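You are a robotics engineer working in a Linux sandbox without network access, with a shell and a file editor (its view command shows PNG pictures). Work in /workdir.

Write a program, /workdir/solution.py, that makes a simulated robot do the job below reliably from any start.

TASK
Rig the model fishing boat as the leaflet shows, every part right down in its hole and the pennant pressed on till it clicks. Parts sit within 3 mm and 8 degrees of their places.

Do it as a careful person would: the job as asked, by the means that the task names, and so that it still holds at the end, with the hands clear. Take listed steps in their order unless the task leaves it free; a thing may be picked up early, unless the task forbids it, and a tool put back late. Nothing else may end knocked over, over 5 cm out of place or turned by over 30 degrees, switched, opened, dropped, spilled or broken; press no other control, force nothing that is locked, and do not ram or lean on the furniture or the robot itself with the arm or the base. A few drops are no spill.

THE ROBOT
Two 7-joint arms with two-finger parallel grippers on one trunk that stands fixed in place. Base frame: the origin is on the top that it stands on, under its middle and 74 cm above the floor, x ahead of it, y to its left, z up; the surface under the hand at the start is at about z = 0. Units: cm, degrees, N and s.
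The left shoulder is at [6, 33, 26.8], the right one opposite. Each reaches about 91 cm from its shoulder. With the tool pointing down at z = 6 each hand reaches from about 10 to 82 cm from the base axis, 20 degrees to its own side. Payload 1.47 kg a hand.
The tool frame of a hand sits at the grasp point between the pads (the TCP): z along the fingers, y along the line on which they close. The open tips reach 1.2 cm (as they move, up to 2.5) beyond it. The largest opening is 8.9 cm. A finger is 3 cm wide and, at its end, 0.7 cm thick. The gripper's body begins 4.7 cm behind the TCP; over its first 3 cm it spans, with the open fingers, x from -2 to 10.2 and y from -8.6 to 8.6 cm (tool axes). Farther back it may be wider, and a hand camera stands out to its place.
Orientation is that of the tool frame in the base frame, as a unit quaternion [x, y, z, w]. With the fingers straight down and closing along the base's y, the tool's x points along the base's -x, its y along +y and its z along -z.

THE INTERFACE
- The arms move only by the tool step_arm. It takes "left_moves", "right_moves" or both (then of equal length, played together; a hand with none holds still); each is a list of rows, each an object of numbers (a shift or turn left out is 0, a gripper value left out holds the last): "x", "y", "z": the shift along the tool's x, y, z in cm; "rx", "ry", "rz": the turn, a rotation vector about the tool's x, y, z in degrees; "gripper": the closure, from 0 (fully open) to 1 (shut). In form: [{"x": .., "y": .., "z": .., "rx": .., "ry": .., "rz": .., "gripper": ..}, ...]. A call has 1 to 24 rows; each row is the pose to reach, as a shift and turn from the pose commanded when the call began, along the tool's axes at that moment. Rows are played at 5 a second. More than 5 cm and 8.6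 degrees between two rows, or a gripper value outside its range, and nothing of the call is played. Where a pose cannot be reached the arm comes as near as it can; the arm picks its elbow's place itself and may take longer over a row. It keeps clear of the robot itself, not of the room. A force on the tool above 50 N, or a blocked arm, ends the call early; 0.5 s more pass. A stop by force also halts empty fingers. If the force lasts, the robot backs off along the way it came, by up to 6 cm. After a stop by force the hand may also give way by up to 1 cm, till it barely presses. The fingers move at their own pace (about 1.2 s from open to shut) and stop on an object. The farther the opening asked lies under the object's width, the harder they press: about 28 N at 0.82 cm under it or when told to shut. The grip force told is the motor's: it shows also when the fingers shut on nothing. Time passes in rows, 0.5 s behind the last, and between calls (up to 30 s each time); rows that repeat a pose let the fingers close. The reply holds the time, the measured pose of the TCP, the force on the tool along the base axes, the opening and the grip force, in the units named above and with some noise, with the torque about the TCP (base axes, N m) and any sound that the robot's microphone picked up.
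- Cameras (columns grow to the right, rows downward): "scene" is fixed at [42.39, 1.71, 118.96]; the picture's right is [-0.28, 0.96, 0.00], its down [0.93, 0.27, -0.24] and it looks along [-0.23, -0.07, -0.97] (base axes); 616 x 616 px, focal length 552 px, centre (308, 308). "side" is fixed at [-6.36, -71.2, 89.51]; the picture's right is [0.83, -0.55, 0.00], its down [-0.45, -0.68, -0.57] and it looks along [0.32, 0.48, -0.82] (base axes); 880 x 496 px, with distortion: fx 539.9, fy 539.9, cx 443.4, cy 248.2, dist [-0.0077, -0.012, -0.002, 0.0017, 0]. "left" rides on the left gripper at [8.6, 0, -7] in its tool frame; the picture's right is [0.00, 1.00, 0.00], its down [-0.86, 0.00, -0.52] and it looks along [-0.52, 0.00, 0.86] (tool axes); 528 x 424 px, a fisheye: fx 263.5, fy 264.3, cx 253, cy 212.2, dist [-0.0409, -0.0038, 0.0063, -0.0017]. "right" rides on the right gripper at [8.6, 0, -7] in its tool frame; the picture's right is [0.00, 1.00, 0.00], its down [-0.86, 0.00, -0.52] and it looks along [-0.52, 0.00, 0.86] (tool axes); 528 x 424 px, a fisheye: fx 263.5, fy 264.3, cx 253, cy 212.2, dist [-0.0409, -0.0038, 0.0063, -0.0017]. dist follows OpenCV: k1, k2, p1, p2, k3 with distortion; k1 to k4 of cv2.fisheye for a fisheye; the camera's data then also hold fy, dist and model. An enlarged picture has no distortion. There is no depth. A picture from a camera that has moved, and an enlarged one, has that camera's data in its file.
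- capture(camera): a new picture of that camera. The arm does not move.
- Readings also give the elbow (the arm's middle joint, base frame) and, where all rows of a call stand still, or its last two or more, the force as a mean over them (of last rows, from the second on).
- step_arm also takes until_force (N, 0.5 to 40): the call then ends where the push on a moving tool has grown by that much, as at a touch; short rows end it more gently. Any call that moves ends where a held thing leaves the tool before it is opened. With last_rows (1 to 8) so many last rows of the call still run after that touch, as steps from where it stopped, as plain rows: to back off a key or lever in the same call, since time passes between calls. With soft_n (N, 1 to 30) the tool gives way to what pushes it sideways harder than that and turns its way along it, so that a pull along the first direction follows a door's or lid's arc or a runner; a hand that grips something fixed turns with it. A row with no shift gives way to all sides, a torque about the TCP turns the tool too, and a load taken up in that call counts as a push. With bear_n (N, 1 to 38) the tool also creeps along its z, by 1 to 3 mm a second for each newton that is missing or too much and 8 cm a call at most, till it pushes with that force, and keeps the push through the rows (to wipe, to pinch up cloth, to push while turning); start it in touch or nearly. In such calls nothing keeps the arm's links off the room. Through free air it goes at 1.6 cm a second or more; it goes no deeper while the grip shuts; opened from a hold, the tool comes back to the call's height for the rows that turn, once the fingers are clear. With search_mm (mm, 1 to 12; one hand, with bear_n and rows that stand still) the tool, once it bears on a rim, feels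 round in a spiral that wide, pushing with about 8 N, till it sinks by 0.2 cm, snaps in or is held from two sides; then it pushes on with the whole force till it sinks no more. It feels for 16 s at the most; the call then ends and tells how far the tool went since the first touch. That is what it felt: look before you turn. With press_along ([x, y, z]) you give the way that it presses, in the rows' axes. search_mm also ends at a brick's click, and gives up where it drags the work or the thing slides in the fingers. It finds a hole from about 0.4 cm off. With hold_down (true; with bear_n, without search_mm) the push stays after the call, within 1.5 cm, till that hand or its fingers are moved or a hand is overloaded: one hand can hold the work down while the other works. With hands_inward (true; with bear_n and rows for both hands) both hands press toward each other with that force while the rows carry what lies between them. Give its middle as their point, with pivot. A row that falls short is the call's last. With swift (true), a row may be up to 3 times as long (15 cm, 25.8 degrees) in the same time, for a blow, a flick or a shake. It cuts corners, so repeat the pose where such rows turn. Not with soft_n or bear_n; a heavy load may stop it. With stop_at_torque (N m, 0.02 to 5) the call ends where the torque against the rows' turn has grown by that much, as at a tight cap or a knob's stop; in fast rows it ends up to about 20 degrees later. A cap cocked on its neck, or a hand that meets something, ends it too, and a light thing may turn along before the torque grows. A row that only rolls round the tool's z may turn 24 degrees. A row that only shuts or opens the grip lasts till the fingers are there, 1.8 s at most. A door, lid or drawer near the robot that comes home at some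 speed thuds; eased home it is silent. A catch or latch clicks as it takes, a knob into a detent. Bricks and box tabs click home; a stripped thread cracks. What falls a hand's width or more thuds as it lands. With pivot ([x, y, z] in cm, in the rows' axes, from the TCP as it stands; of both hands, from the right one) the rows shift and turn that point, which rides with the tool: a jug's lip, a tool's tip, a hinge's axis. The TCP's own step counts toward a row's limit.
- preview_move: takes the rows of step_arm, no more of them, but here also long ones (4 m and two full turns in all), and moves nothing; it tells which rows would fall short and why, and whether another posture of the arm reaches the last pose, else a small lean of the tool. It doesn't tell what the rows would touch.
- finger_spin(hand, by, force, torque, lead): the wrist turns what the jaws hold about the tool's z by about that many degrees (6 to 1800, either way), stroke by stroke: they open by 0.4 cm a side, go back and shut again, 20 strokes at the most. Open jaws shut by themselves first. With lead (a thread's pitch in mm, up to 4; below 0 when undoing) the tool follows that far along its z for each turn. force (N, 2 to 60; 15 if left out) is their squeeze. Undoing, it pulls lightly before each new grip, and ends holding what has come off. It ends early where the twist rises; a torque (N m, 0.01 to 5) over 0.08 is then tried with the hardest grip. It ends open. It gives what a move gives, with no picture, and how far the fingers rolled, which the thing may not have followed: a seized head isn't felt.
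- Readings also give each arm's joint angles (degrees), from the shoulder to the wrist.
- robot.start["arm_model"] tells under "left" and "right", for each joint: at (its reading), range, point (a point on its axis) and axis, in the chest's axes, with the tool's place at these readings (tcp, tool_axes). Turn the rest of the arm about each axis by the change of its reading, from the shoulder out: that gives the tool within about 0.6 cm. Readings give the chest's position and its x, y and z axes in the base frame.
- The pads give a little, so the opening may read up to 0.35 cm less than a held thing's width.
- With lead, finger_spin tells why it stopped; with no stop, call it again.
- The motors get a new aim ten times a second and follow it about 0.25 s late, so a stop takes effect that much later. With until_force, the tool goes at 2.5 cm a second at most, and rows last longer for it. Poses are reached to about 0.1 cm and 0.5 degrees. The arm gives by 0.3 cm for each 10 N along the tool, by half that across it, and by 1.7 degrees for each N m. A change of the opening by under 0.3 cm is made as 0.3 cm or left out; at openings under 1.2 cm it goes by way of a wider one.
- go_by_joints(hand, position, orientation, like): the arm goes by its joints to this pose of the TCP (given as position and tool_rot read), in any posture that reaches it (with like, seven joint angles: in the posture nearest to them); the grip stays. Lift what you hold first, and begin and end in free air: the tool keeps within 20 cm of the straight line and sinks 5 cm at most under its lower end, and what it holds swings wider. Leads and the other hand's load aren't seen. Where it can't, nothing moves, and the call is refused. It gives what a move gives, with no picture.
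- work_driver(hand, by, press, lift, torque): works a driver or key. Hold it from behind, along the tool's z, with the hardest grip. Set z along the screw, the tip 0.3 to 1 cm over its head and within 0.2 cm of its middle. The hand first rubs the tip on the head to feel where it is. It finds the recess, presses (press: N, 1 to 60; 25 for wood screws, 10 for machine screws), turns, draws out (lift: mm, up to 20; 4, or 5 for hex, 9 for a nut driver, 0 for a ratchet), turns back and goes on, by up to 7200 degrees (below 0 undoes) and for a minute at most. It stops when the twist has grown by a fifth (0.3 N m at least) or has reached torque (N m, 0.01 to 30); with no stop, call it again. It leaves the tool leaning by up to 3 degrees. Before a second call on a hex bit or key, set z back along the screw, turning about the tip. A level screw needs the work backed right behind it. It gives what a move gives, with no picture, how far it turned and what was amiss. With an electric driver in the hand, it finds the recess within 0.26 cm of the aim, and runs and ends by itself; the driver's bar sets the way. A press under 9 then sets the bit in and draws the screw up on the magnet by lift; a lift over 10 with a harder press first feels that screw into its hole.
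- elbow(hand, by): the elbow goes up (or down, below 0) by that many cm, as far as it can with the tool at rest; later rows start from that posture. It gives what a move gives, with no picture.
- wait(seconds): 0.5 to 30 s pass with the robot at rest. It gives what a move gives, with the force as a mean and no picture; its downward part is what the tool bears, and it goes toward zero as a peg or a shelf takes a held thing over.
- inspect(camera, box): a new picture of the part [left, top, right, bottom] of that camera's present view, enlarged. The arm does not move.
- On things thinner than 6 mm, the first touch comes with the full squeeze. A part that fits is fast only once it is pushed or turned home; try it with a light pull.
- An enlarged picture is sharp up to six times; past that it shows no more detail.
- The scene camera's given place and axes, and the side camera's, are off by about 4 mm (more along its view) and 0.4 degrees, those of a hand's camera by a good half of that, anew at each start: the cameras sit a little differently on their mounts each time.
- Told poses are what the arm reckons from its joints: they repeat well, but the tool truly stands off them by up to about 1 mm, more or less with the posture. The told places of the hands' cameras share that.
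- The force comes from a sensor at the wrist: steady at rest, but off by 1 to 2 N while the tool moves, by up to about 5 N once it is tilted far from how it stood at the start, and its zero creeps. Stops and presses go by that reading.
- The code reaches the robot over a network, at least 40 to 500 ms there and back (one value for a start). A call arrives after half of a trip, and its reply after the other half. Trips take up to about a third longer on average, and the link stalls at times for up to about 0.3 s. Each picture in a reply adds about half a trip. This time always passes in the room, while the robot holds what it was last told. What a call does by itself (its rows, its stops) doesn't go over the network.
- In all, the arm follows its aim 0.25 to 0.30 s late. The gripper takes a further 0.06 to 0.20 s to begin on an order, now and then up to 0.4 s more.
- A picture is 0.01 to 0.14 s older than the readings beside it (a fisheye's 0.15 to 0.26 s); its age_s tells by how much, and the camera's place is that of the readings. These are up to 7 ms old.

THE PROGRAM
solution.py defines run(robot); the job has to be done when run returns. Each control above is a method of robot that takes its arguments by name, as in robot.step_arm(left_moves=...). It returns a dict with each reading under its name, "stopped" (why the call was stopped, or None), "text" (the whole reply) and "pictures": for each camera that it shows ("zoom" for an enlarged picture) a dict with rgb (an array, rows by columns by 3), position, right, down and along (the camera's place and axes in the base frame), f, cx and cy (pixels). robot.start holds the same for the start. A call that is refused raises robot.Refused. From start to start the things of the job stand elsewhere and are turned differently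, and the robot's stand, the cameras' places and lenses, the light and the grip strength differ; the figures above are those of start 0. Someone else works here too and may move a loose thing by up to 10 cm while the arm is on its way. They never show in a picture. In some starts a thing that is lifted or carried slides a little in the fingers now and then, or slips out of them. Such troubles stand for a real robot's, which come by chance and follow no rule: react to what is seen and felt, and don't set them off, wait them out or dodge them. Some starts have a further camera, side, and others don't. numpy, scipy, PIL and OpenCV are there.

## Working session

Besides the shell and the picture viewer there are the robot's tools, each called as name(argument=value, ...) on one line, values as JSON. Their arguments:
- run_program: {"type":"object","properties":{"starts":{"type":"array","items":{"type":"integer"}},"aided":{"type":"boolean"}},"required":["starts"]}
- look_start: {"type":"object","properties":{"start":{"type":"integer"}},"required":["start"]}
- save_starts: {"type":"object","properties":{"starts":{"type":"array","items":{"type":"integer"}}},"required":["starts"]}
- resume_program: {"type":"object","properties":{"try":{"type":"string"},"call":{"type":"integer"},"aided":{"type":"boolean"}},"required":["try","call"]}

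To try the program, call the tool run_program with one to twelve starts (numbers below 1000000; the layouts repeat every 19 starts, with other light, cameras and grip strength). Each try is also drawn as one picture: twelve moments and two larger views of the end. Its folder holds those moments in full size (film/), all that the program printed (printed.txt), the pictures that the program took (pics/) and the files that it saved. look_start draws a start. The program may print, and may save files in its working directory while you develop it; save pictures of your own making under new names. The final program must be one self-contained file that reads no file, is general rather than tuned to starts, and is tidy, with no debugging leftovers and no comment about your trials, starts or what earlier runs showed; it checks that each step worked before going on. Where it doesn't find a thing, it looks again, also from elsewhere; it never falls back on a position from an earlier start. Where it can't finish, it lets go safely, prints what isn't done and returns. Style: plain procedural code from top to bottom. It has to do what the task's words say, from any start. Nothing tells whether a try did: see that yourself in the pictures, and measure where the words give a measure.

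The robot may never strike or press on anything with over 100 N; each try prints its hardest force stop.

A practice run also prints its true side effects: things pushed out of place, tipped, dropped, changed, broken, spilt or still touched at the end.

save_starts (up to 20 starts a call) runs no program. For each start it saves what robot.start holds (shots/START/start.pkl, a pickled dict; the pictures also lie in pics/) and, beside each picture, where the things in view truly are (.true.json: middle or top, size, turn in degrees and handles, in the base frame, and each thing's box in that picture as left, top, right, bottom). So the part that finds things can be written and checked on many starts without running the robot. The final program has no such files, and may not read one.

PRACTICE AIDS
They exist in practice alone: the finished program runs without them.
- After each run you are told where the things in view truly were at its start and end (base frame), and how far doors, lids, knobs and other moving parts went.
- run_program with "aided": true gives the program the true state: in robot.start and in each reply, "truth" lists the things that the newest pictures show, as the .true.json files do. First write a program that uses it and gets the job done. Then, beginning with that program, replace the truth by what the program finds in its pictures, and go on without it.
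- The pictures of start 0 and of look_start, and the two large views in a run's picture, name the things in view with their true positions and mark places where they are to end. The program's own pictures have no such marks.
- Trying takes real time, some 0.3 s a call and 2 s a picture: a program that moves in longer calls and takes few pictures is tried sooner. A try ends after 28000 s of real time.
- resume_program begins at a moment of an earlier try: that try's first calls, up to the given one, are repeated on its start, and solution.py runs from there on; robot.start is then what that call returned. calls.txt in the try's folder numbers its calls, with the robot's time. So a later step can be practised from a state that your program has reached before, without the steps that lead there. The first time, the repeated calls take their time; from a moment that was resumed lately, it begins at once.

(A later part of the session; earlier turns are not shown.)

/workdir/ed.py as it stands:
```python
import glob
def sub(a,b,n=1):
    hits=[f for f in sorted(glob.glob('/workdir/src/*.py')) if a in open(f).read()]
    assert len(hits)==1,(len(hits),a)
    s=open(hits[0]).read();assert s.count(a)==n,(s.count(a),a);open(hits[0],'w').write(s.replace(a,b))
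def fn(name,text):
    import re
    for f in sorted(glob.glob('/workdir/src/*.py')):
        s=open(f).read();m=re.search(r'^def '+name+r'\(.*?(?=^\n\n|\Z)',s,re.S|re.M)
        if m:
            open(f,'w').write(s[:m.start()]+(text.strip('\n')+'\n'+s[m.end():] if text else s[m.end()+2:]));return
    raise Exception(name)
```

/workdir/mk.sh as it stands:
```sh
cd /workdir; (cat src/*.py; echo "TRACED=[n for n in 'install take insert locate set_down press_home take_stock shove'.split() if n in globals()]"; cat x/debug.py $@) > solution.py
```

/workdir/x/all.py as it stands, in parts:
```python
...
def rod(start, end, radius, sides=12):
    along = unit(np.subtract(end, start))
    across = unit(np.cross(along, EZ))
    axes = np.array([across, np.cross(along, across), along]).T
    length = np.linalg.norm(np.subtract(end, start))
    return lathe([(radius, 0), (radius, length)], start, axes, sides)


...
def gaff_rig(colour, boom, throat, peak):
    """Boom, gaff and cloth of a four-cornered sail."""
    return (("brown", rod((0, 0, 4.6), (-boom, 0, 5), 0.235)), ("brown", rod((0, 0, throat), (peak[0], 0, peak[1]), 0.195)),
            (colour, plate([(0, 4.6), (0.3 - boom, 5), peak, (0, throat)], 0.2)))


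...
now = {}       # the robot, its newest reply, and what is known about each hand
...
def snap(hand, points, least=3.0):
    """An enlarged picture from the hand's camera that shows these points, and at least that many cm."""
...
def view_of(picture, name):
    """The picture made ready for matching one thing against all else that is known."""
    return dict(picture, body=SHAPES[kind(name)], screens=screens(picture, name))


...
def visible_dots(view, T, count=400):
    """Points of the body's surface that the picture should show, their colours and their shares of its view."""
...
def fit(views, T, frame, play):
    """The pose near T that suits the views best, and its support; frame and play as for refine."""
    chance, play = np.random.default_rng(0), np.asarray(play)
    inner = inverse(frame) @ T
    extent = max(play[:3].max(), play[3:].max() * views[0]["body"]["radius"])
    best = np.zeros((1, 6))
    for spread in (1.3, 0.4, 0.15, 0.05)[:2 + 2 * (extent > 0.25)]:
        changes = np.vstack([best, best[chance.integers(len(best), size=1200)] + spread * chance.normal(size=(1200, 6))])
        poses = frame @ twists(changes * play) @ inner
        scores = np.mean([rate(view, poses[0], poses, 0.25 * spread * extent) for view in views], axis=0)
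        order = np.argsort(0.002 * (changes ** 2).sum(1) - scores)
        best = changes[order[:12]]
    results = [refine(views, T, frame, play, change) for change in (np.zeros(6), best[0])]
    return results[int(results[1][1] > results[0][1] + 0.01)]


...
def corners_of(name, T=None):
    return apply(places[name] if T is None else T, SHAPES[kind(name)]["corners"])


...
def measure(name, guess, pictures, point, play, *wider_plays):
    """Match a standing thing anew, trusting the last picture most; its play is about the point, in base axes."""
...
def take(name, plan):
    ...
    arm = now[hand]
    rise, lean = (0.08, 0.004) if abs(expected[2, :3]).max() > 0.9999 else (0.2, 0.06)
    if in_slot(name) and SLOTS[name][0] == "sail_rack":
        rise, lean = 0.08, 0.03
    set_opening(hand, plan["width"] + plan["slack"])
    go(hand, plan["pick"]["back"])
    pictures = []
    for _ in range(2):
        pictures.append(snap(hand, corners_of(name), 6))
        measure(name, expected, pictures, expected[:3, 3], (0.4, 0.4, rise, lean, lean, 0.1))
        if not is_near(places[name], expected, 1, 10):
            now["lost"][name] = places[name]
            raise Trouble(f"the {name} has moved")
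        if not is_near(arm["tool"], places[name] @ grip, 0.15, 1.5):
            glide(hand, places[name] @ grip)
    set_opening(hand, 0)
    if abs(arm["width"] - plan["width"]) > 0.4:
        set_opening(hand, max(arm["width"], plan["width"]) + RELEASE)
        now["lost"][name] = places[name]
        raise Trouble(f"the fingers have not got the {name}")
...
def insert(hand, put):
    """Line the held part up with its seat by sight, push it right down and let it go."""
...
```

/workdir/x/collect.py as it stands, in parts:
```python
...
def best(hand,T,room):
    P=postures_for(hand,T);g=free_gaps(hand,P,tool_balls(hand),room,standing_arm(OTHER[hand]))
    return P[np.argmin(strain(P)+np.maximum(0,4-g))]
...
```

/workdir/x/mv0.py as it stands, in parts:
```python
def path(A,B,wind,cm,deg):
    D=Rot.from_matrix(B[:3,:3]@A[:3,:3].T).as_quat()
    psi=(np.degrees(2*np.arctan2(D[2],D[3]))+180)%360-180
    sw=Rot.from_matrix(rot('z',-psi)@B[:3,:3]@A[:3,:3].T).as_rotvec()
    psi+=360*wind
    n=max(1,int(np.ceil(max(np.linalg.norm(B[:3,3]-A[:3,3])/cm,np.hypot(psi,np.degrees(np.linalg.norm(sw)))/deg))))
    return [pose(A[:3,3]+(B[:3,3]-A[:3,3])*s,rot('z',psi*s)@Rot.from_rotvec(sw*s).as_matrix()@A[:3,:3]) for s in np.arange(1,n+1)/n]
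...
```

```bash
cd /workdir && cat src/c_arms.py src/d_motion.py
```

```text
# ---------------------------------------------------------------- the arms and the room they need

HANDS = ("left", "right")
OTHER = {"left": "right", "right": "left"}
MIRROR = {"left": np.array([1.0, -1, 1]), "right": np.ones(3)}
WIDEST = 8.87
CAMERA = pose((8.6, 0, -7), turn(EY, -31.15) @ turn(EZ, 90))
TO_CAMERA = np.array([0.6, 0, -0.8])    # from the finger tips

# The right arm stretched upright, from its shoulder; the left one is its mirror image.
JOINTS = np.array([(0, 0, 0), (0, 0, 0), (0, 0, 0), (5.25, 0, 29.3),
                   (-2.5, 0, 63.55), (-2.5, 0, 63.55), (-10.1, 0, 88.23)])
LOWEST = np.array([-163, -104, -163, 40, -163, -83, -160])
HIGHEST = np.array([163, 106, 163, 174, 163, 166, 160])
PARKED = np.array([-150.0, -8, 80, 84, 0, 90, 0])
# Balls that cover the links: link, x, y, z, radius.
LINK_BALLS = np.array([
    (1, 0, 7, 0, 5.8), (1, 0, 8, 6, 5), (1, 0, 7, 11, 5.5), (1, 0, 1, 11, 5.5), (1, 0, 0, 17, 4.8),
    (2, 1, 0, 23, 4.8), (2, 5.25, 3, 29.3, 5.3), (2, 5.25, -2, 29.3, 5),
    (3, 5.25, -7, 29.3, 5.3), (3, 1, -8, 33, 4.5), (3, -2.5, -6.5, 37, 5), (3, -2.5, 0, 38, 5),
    (3, -2.5, 0, 43, 4.6), (4, -2.5, 0, 48, 4.6), (4, -2.5, -4, 53, 4), (4, -2.5, -6, 58, 3.8),
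    (4, -2.5, -4.5, 63.5, 4.6), (5, -2.5, 1.5, 63.5, 4.8), (5, -9.5, 0, 59.5, 4.3),
    (5, -10.1, 0, 65, 4.3)])
UPPER_ARM, FOREARM, WRIST, HAND, PALM = slice(0, 5), slice(5, 15), slice(15, None), slice(21, None), slice(21, 22)
FOOT_BALLS = np.array([(0, 0, -25, 6.8), (0, 0, -19, 5.4), (0, 0, -13, 5.4), (0, 0, -7, 5.4), (0, 0, 0, 5.7)])
POST_BALLS = np.array([(0, 0, 3, 5.5), (0, 0, 9, 5.5), (4, 0, 10, 3), (-7, 0, 10, 5), (-9.5, 1, 79, 8)]
                      + [(0.5 - 0.207 * z, 0, z, 3) for z in range(14, 76, 3)])

now = {}       # the robot, its newest reply, and what is known about each hand
places = {}    # the pose of each thing that has been found and is not in a hand


def tip_reach(width):
    """How far the finger tips stand beyond the TCP at that opening."""
    return np.sqrt(5.5 ** 2 - (width / 2 - 0.89) ** 2) - 2.9


def both_sides(balls):
    return np.vstack([balls, np.multiply(balls, (1, -1, 1, 1))])


def rough_hand(width):
    """A few large balls that cover the gripper, in the tool frame."""
    y, z = width / 2, tip_reach(width)
    body = [(0, 0, -18, 4.8), (0, 0, -12.5, 4.5), (9.2, 0, -8.4, 2.2), (6, 0, -10.8, 2.4), (-3.7, 0, -9.9, 2.5)]
    side = [(0, y + 0.4, z - 1.4, 1.9), (0, y + 0.9, z - 4, 2), (0, 3.2 + 0.35 * width, z - 7, 2.5),
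            (0, 2.2, -7.6, 3.3)]
    return np.vstack([body, both_sides(side)])


def fine_hand(width):
    """Many small balls that follow the fingers closely and the rest of the gripper with room to spare."""
    y, z = width / 2, tip_reach(width)
    side = [(x, y + 0.33, z - 0.33 - 0.7 * i, 0.33) for x in np.linspace(-1.27, 1.27, 5) for i in range(6)]
    side += [(x, y + out, z - 0.12, 0.17) for x in (-1.48, 1.48) for out in (0.1, 0.58)]
    side += [(x, y + 0.8, z - 1.35 - 0.9 * i, 0.58) for x in (-0.3, 0.3) for i in range(4)]
    for x in (-0.9, 0.9):
        side += [(x, y + 1.2, z - 4.7, 1.15), (x, y + 2.7, z - 6.1, 1.6)]
        side += [(x, across, -6.1, 2.25) for across in (0.7, 2.2, 3.7)]
    side += [(0, 3.8 + 0.35 * width, z - 7.2, 2.3), (0, 2.2, -9, 3.6), (-4.4, 0.7, -9, 1.8), (-4.4, 0.7, -10.8, 1.8)]
    body = [(0, 0, -18, 5.4), (0, 0, -15, 5), (0, 0, -12, 4.9),
            (9.3, 0, -8.3, 2.5), (7.3, 0, -10, 2.4), (5.2, 0, -11.3, 2.4)]
    return np.vstack([body, both_sides(side)])


def hinge(degrees, joint):
    """Rotation matrices for angles of a joint; the even joints turn about z, the odd ones about y."""
    c, s = np.cos(np.radians(degrees)), np.sin(np.radians(degrees))
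    i, j, k = (2, 0, 1) if joint % 2 else (0, 1, 2)
    axes = np.zeros((len(c), 3, 3))
    axes[:, i, i], axes[:, j, j], axes[:, j, i], axes[:, i, j], axes[:, k, k] = c, c, s, -s, 1
    return axes


def link_frames(hand, postures):
    """Axes (mirrored for the left arm) and joint points of all links in each posture."""
    postures = np.atleast_2d(postures)
    axes, points = np.empty((len(postures), 7, 3, 3)), np.empty((len(postures), 7, 3))
    frame, point = np.diag(MIRROR[hand]), now[hand]["shoulder"]
    for joint in range(7):
        point = point + frame @ (JOINTS[joint] - JOINTS[max(joint - 1, 0)])
        frame = frame @ hinge(postures[:, joint], joint)
        axes[:, joint], points[:, joint] = frame, point
    return axes, points


def tool_at(hand, posture):
    axes, points = link_frames(hand, posture)
    return pose(points[0, 6], axes[0, 6] * MIRROR[hand] * (-1, -1, 1))


def postures_for(hand, T):
    """A spread of the postures within the joints' range that put the tool at T."""
    roll = np.tile(np.arange(-160.0, 161, 5), 2)
    flange = MIRROR[hand][:, None] * T[:3, :3] * MIRROR[hand] * (-1, -1, 1)
    last = flange @ hinge(-roll, 6)
    wrist = MIRROR[hand] * (T[:3, 3] - now[hand]["shoulder"]) - last @ (JOINTS[6] - JOINTS[5])
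    upper, fore = JOINTS[3], JOINTS[4] - JOINTS[3]
    bend = ((wrist ** 2).sum(1) - upper @ upper - fore @ fore) / (2 * np.sqrt((upper @ upper) * (fore @ fore)))
    elbow = np.degrees(np.arccos(bend.clip(-1, 1)) + np.arccos(unit(upper) @ unit(fore)))
    before = -fore - upper @ hinge(elbow, 3)
    after = -np.einsum("nji,nj->ni", last, wrist)
    sine = -after[:, 1] / before[:, 0]
    swing = np.arcsin(sine.clip(-1, 1))
    swing[len(roll) // 2:] = np.pi - swing[len(roll) // 2:]
    nod = np.arctan2(before[:, 0] * np.cos(swing), before[:, 2]) - np.arctan2(after[:, 0], after[:, 2])
    outer = np.column_stack([elbow, np.degrees(swing), np.degrees(nod), roll])
    ball = last @ (hinge(outer[:, 0], 3) @ hinge(outer[:, 1], 4) @ hinge(outer[:, 2], 5)).transpose(0, 2, 1)
    inner = np.degrees([np.arctan2(ball[:, 1, 2], ball[:, 0, 2]), np.arccos(ball[:, 2, 2].clip(-1, 1)),
                        np.arctan2(ball[:, 2, 1], -ball[:, 2, 0])]).T
    found = np.hstack([inner, outer])[(abs(bend) < 1) & (abs(sine) < 1)]
    found = np.vstack([found, found * (1, -1, 1, 1, 1, 1, 1) + (180, 0, 180, 0, 0, 0, 0)])
    found = (found + 180) % 360 - 180
    return found[in_range(found)]


def in_range(postures):
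    return ((postures >= LOWEST) & (postures <= HIGHEST)).all(-1)


def strain(postures):
    """How awkward postures are: twisted, or near the end of a joint's range."""
    share = (2 * postures - LOWEST - HIGHEST) / (HIGHEST - LOWEST)
    return 0.6 * (share ** 10).sum(-1) + share ** 2 @ (0.5, 0.1, 0.9, 0, 0.9, 0.1, 0.1)


def follow(hand, posture, poses):
    """The postures through which the arm follows the poses with the least motion, or None."""
    way = []
    for T in poses:
        for _ in range(8):
            axes, points = (value[0] for value in link_frames(hand, posture))
            tool = axes[6] * MIRROR[hand] * (-1, -1, 1)
            error = np.r_[(T[:3, 3] - points[6]) / 30, cv2.Rodrigues(T[:3, :3] @ tool.T)[0].ravel()]
            if error @ error < 1e-5:
                break
            spins = np.array([axes[j, :, 1] if j % 2 else axes[j, :, 2] for j in range(7)]) * MIRROR[hand][1]
            rates = np.vstack([np.cross(spins, points[6] - points).T / 30, spins.T])
            posture = posture + np.degrees(rates.T @ np.linalg.solve(rates @ rates.T + 1e-4 * np.eye(6), error))
        if error @ error >= 1e-5 or not in_range(posture):
            return None
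        way.append(posture)
    return np.array(way)


def arm_balls(hand, postures, tool_balls):
    """Centres (posture, ball, xyz) and radii of the balls of the links and of the tool."""
    axes, points = link_frames(hand, postures)
    link = np.r_[LINK_BALLS[:, 0].astype(int), np.full(len(tool_balls), 6)]
    local = np.vstack([LINK_BALLS[:, 1:4] - JOINTS[link[:len(LINK_BALLS)]],
                       tool_balls[:, :3] * MIRROR[hand] * (-1, -1, 1)])
    centres = np.einsum("nbij,bj->nbi", axes[:, link], local) + points[:, link]
    return centres, np.r_[LINK_BALLS[:, 4], tool_balls[:, 3]]


def ball_gaps(centres, radii, other_centres, other_radii):
    """For each posture, the least gap between two sets of balls."""
    squares = ((centres ** 2).sum(-1)[..., None] + (other_centres ** 2).sum(-1)[..., None, :]
               - 2 * centres @ np.swapaxes(other_centres, -1, -2))
    return (np.sqrt(abs(squares)) - radii[:, None] - other_radii).min((-1, -2))


def robot_gaps(hand, centres, radii, other_arm):
    """For each posture, the least gap to the post, to the other arm and within the arm itself."""
    own_foot, other_foot = (FOOT_BALLS + np.r_[now[side]["shoulder"], 0] for side in (hand, OTHER[hand]))
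    fixed, feet = np.vstack([POST_BALLS, other_foot, other_arm]), np.vstack([own_foot[:4], other_foot])
    return np.min([ball_gaps(centres, radii, fixed[:, :3], fixed[:, 3]),
                   ball_gaps(centres[:, PALM], radii[PALM] + 1.7, feet[:, :3], feet[:, 3]),
                   ball_gaps(centres[:, WRIST], radii[WRIST], own_foot[:, :3], own_foot[:, 3]),
                   ball_gaps(centres[:, WRIST], radii[WRIST], centres[:, UPPER_ARM], radii[UPPER_ARM]),
                   ball_gaps(centres[:, HAND], radii[HAND], centres[:, FOREARM], radii[FOREARM])], axis=0)


def room_gaps(room, centres, radii, enough=5.0):
    """For each set of balls, the least gap (up to enough) to the things and the table."""
    gaps = centres[..., 2] - radii - room["floor"]
    for group in (radii < 1, radii >= 1):
        if group.any():
            far = room["tree"].query(centres[..., group, :], distance_upper_bound=radii[group].max() + enough)[0]
            gaps[..., group] = np.minimum(gaps[..., group], far - radii[group])
    return np.minimum(gaps.min(-1) - room.get("spare", 0), enough)


def free_gaps(hand, postures, tool_balls, room, other_arm, enough=5.0):
    """For each posture, the least gap of the whole arm to anything."""
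    centres, radii = arm_balls(hand, postures, tool_balls)
    moving = slice(FOREARM.start, None)
    return np.minimum(room_gaps(room, centres[:, moving], radii[moving], enough),
                      robot_gaps(hand, centres, radii, other_arm))


def find_way(hand, first, last, tool_balls, room, other_arm, direct):
    """Postures from first to last between which the joints may turn evenly, or None."""
    chance = now["chance"]
    ends = free_gaps(hand, [first, last], tool_balls, room, other_arm) - 0.3
    for count, margin in ((0, 3), (150, 3), (400, 2), (800, 1.2)):
        share, raised = chance.random((2, count, 1))
        nodes = first + (last - first) * (1.4 * share - 0.2).clip(0, 1)
        nodes[:, 1::2] += ((-25, 50, 0) - nodes[:, 1::2]) * raised ** 2
        nodes += chance.normal(size=(count, 7)) * chance.random((count, 1)) * (10 + count / 15)
        nodes = np.vstack([first, last, nodes[in_range(nodes)]])
        keep = free_gaps(hand, nodes, tool_balls, room, other_arm) > margin + 1
        keep[:2] = True
        nodes = nodes[keep][:200]
        lengths = np.linalg.norm((nodes[:, None] - nodes) * (1, 1.5, 1, 1.2, 0.6, 0.6, 0.25), axis=2) + 10
        tools = link_frames(hand, nodes)[1][:, 6]
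        lengths += 4 * np.linalg.norm((tools[:, None] - tools) * (1, 1, 2), axis=2)
        lengths[:2, :2] *= direct
        for _ in range(1 + count):
            before = dijkstra(lengths, indices=1, return_predecessors=True)[1]
            if before[0] < 0:
                break
            route = [0]
            while route[-1] != 1:
                route.append(before[route[-1]])
            for a, b in zip(route, route[1:]):
                steps = np.linspace(nodes[a], nodes[b], int(abs(nodes[a] - nodes[b]).max() / 2) + 2)
                eased = [gap + 0.1 * abs(steps - end).max(1) for gap, end in zip(ends, (first, last))]
                needed = np.minimum(np.min(eased, axis=0), margin)
                if (free_gaps(hand, steps, tool_balls, room, other_arm, margin) < needed).any():
                    lengths[a, b] = lengths[b, a] = 0
                    lengths[[a, b]] *= 1.08
                    lengths[:, [a, b]] *= 1.08
                    break
            else:
                return nodes[route]
    return None


# ---------------------------------------------------------------- moving

TALLEST = 27.0    # the arms stay above this height until they have seen what stands on the table


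class Trouble(Exception):
    """A step did not work."""


class OutOfReach(Trouble):
    """An arm cannot get to where it is wanted."""


def note_readings(reply):
    for hand in HANDS:
        axes = Rotation.from_quat(reply[hand + "_tool_rot"]).as_matrix()
        now[hand].update(tool=pose(reply[hand + "_position"], axes),
                         posture=np.array(reply[hand + "_joint angles"]),
                         width=float(np.clip(reply[hand + "_grip_width"], 0, WIDEST)),
                         force=np.array(reply[hand + "_wrist_force"]))
    now["heard"] += str(reply.get("heard", ""))
    hand = holder()
    if hand and ("left the tool" in (reply["stopped"] or "") or now[hand]["width"] < 0.4 * now[hand]["bite"] - 0.1):
        name = lose(hand)
        set_opening(hand, now[hand]["bite"] + RELEASE)
        raise Trouble(f"the {name} has slipped out")
    return reply


def holder():
    return next((hand for hand in HANDS if now[hand]["holds"]), None)


def held_pose(hand):
    return now[hand]["tool"] @ now[hand]["hold"]


def lose(hand):
    """Note that the hand no longer has its part, and where that was; gives its name."""
    arm = now[hand]
    name = arm["holds"]
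    now["lost"][name] = held_pose(hand)
    arm.update(holds=None, hold=None)
    return name


def begin(robot):
    places.clear()
    now.clear()
    now.update(robot=robot, chance=np.random.default_rng(0), floor=TALLEST, heard="",
               seated={}, lost={}, laid=set(), troubles=[])
    for hand in HANDS:
        shoulder = np.add(robot.start["chest position"], robot.start["arm_model"][hand]["point"][0])
        now[hand] = dict(shoulder=shoulder, camera=CAMERA, holds=None, hold=None, tried=[])
    note_readings(robot.start)


def step(hand, rows, **options):
    return note_readings(now["robot"].step_arm(**{hand + "_moves": rows}, **options))


def play(hand, poses, **options):
    """Move the tool through the poses, one in each row."""
    ways = inverse(now[hand]["tool"]) @ np.array(poses)
    rows = np.hstack([ways[:, :3, 3], turn_vector(ways[:, :3, :3])]).tolist()
    return step(hand, [dict(zip(("x", "y", "z", "rx", "ry", "rz"), row)) for row in rows], **options)


def move(hand, goal, stride=2.5, **options):
    """Move the tool straight to the goal, by at most a stride in each row."""
    way = inverse(now[hand]["tool"]) @ goal
    count = int(np.clip(np.ceil(max(np.linalg.norm(way[:3, 3]) / stride, turn_angle(way) / 6)), 1, 24))
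    change = np.r_[way[:3, 3], np.radians(turn_vector(way[:3, :3]))]
    return play(hand, [now[hand]["tool"] @ twist(change * (i + 1) / count) for i in range(count)], **options)


def set_opening(hand, width):
    return step(hand, [{"gripper": float(np.clip(1 - width / WIDEST, 0, 1))}] * 2)


def room_without(*names, **more):
    """What the arms must keep off: the table, all things but those named, and any more that are given."""
    crusts = [apply(T, SHAPES[kind(name)]["crust"]) for name, T in {**places, **more}.items() if name not in names]
    return dict(tree=cKDTree(np.vstack(crusts + [POST_BALLS[:1, :3]]), balanced_tree=False), floor=now["floor"])


def gripper_poses(hand, tool=None, wider=0.0):
    """The poses of the fingers and the palm, as they are or with the tool elsewhere and opened wider."""
    tool, width = now[hand]["tool"] if tool is None else tool, now[hand]["width"] + wider
    finger = pose((0, width / 2, tip_reach(width) - 0.1))
    return {f"palm {hand}": tool,
            **{f"finger {hand} {wider} {side}": tool @ pose(axes=turn(EZ, side)) @ finger for side in (0, 180)}}


def load_balls(name, hold):
    """Balls that cover a part at that pose in the hand."""
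    centres = thin(SHAPES[kind(name)]["crust"], 1.6)
    return np.column_stack([apply(hold, centres), np.full(len(centres), 0.8)])


def tool_balls(hand):
    arm = now[hand]
    balls = rough_hand(arm["width"])
    return np.vstack([balls, load_balls(arm["holds"], arm["hold"])]) if arm["holds"] else balls


def standing_arm(hand, posture=None):
    """The balls of an arm that stands still, where it is or in the posture given."""
    centres, radii = arm_balls(hand, now[hand]["posture"] if posture is None else posture, tool_balls(hand))
    return np.column_stack([centres[0], radii])


def check_arrival(hand, reply):
    if reply["stopped"]:
        raise Trouble(f"the {hand} arm was stopped: {reply['stopped']}")


def is_safe_hop(hand, postures, room):
    """Whether one call keeps the tool near its line, and the elbow clear even if it takes the laziest posture."""
    a, b, c = tools = [tool_at(hand, posture) for posture in postures]
    if np.linalg.norm(b[:3, 3] - (a[:3, 3] + c[:3, 3]) / 2) > 12 or b[2, 3] < min(a[2, 3], c[2, 3]) - 2.5:
        return False
    lazy = follow(hand, postures[0], tools)
    centres, radii = arm_balls(hand, [*postures, postures[0] if lazy is None else lazy[-1]], np.empty((0, 4)))
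    gap = room_gaps(room, centres[1:3, FOREARM.start:], radii[FOREARM.start:], 14).min()
    return gap == 14 or np.linalg.norm(centres[3] - centres[2], axis=1).max() < max(gap - 2, 1.5)


def swing(hand, first, last, room):
    """Turn the joints evenly from the first posture to the last, in hops that are safe and that the robot takes."""
    middle, goal = first + (last - first) * now["chance"].uniform(0.4, 0.6), tool_at(hand, last)
    if is_safe_hop(hand, [first, middle, last], room):
        try:
            check_arrival(hand, note_readings(now["robot"].go_by_joints(
                hand=hand, position=goal[:3, 3].tolist(), like=last.tolist(),
                orientation=Rotation.from_matrix(goal[:3, :3]).as_quat().tolist())))
            return
        except now["robot"].Refused:
            if abs(last - first).max() < 10:
                raise
    swing(hand, first, middle, room)
    swing(hand, middle, last, room)


def trace(hand, posture, room, other_arm):
    """Lead the tool some way toward where that posture has it, if the arm can follow it freely."""
    arm, poses = now[hand], [now[hand]["tool"]]
    for between in np.linspace(arm["posture"], posture, 200):
        if not is_near(tool_at(hand, between), poses[-1], 3, 5):
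            poses.append(tool_at(hand, between))
    poses = [*poses, tool_at(hand, posture)][:25]
    postures = follow(hand, arm["posture"], poses)
    if postures is not None:
        gaps = free_gaps(hand, postures, tool_balls(hand), room, other_arm)
        if gaps.min() > min(1, gaps[0] - 0.3):
            check_arrival(hand, play(hand, poses[1:], until_force=15))


def travel(hand, posture):
    """Take the arm to that posture by a free way; where the robot refuses one, in rows or by another."""
    arm, room, other_arm = now[hand], room_without(), standing_arm(OTHER[hand])
    for refusals in range(10):
        there = is_near(arm["tool"], tool_at(hand, posture), 0.7, 1)
        if there and abs(arm["posture"] - posture).max() < 1 + 8 * refusals:
            return
        way = find_way(hand, arm["posture"], posture, tool_balls(hand), room, other_arm, refusals % 3 < 2)
        if way is None:
            break
        try:
            for first, last in zip(way, way[1:]):
                swing(hand, first, last, room)
            return
        except now["robot"].Refused:
            trace(hand, last, room, other_arm)
    raise OutOfReach(f"the {hand} arm finds no way")


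def is_parked(hand):
    return abs(now[hand]["posture"] - PARKED).max() < 10


def park(hand):
    if not is_parked(hand):
        travel(hand, PARKED)


def go(hand, posture):
    """Take the arm to the posture, after clearing the other away unless that holds out a part."""
    if holder() != OTHER[hand]:
        park(OTHER[hand])
    travel(hand, posture)
```

```bash
cd /workdir && cat > /tmp/e.py <<'E'
import sys;sys.path.insert(0,'/workdir')
from ed import *
sub('''        pictures.append(snap(hand, corners_of(name), 6))
        measure(name, expected''','''        pictures.append(snap(hand, corners_of(name), 6))
        if any(now["troubles"]) and visible_dots(view_of(pictures[0], name), expected)[2].sum() < 0.3:
            break    # something hides the part from here, so the looks from other sides must do
        measure(name, expected''')
sub('''    return (("brown", rod((0, 0, 4.6), (-boom, 0, 5), 0.235)), ("brown", rod((0, 0, throat), (peak[0], 0, peak[1]), 0.195)),
''','''    return (("brown", rod((0, 0, 4.6), (-boom, 0, 5), 0.235)),
            ("brown", rod((0, 0, throat), (peak[0], 0, peak[1]), 0.195)),
''')
sub('''        changes = np.vstack([best, best[chance.integers(len(best), size=1200)] + spread * chance.normal(size=(1200, 6))])
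''','''        drawn = best[chance.integers(len(best), size=1200)]
        changes = np.vstack([best, drawn + spread * chance.normal(size=drawn.shape)])
''')
E
python3 /tmp/e.py && awk 'length>120{print FILENAME": "FNR}' src/*.py; sh mk.sh; python3 -m pyflakes x/all.py 2>&1 | head -3
```

```text
python3.13: No module named pyflakes
```

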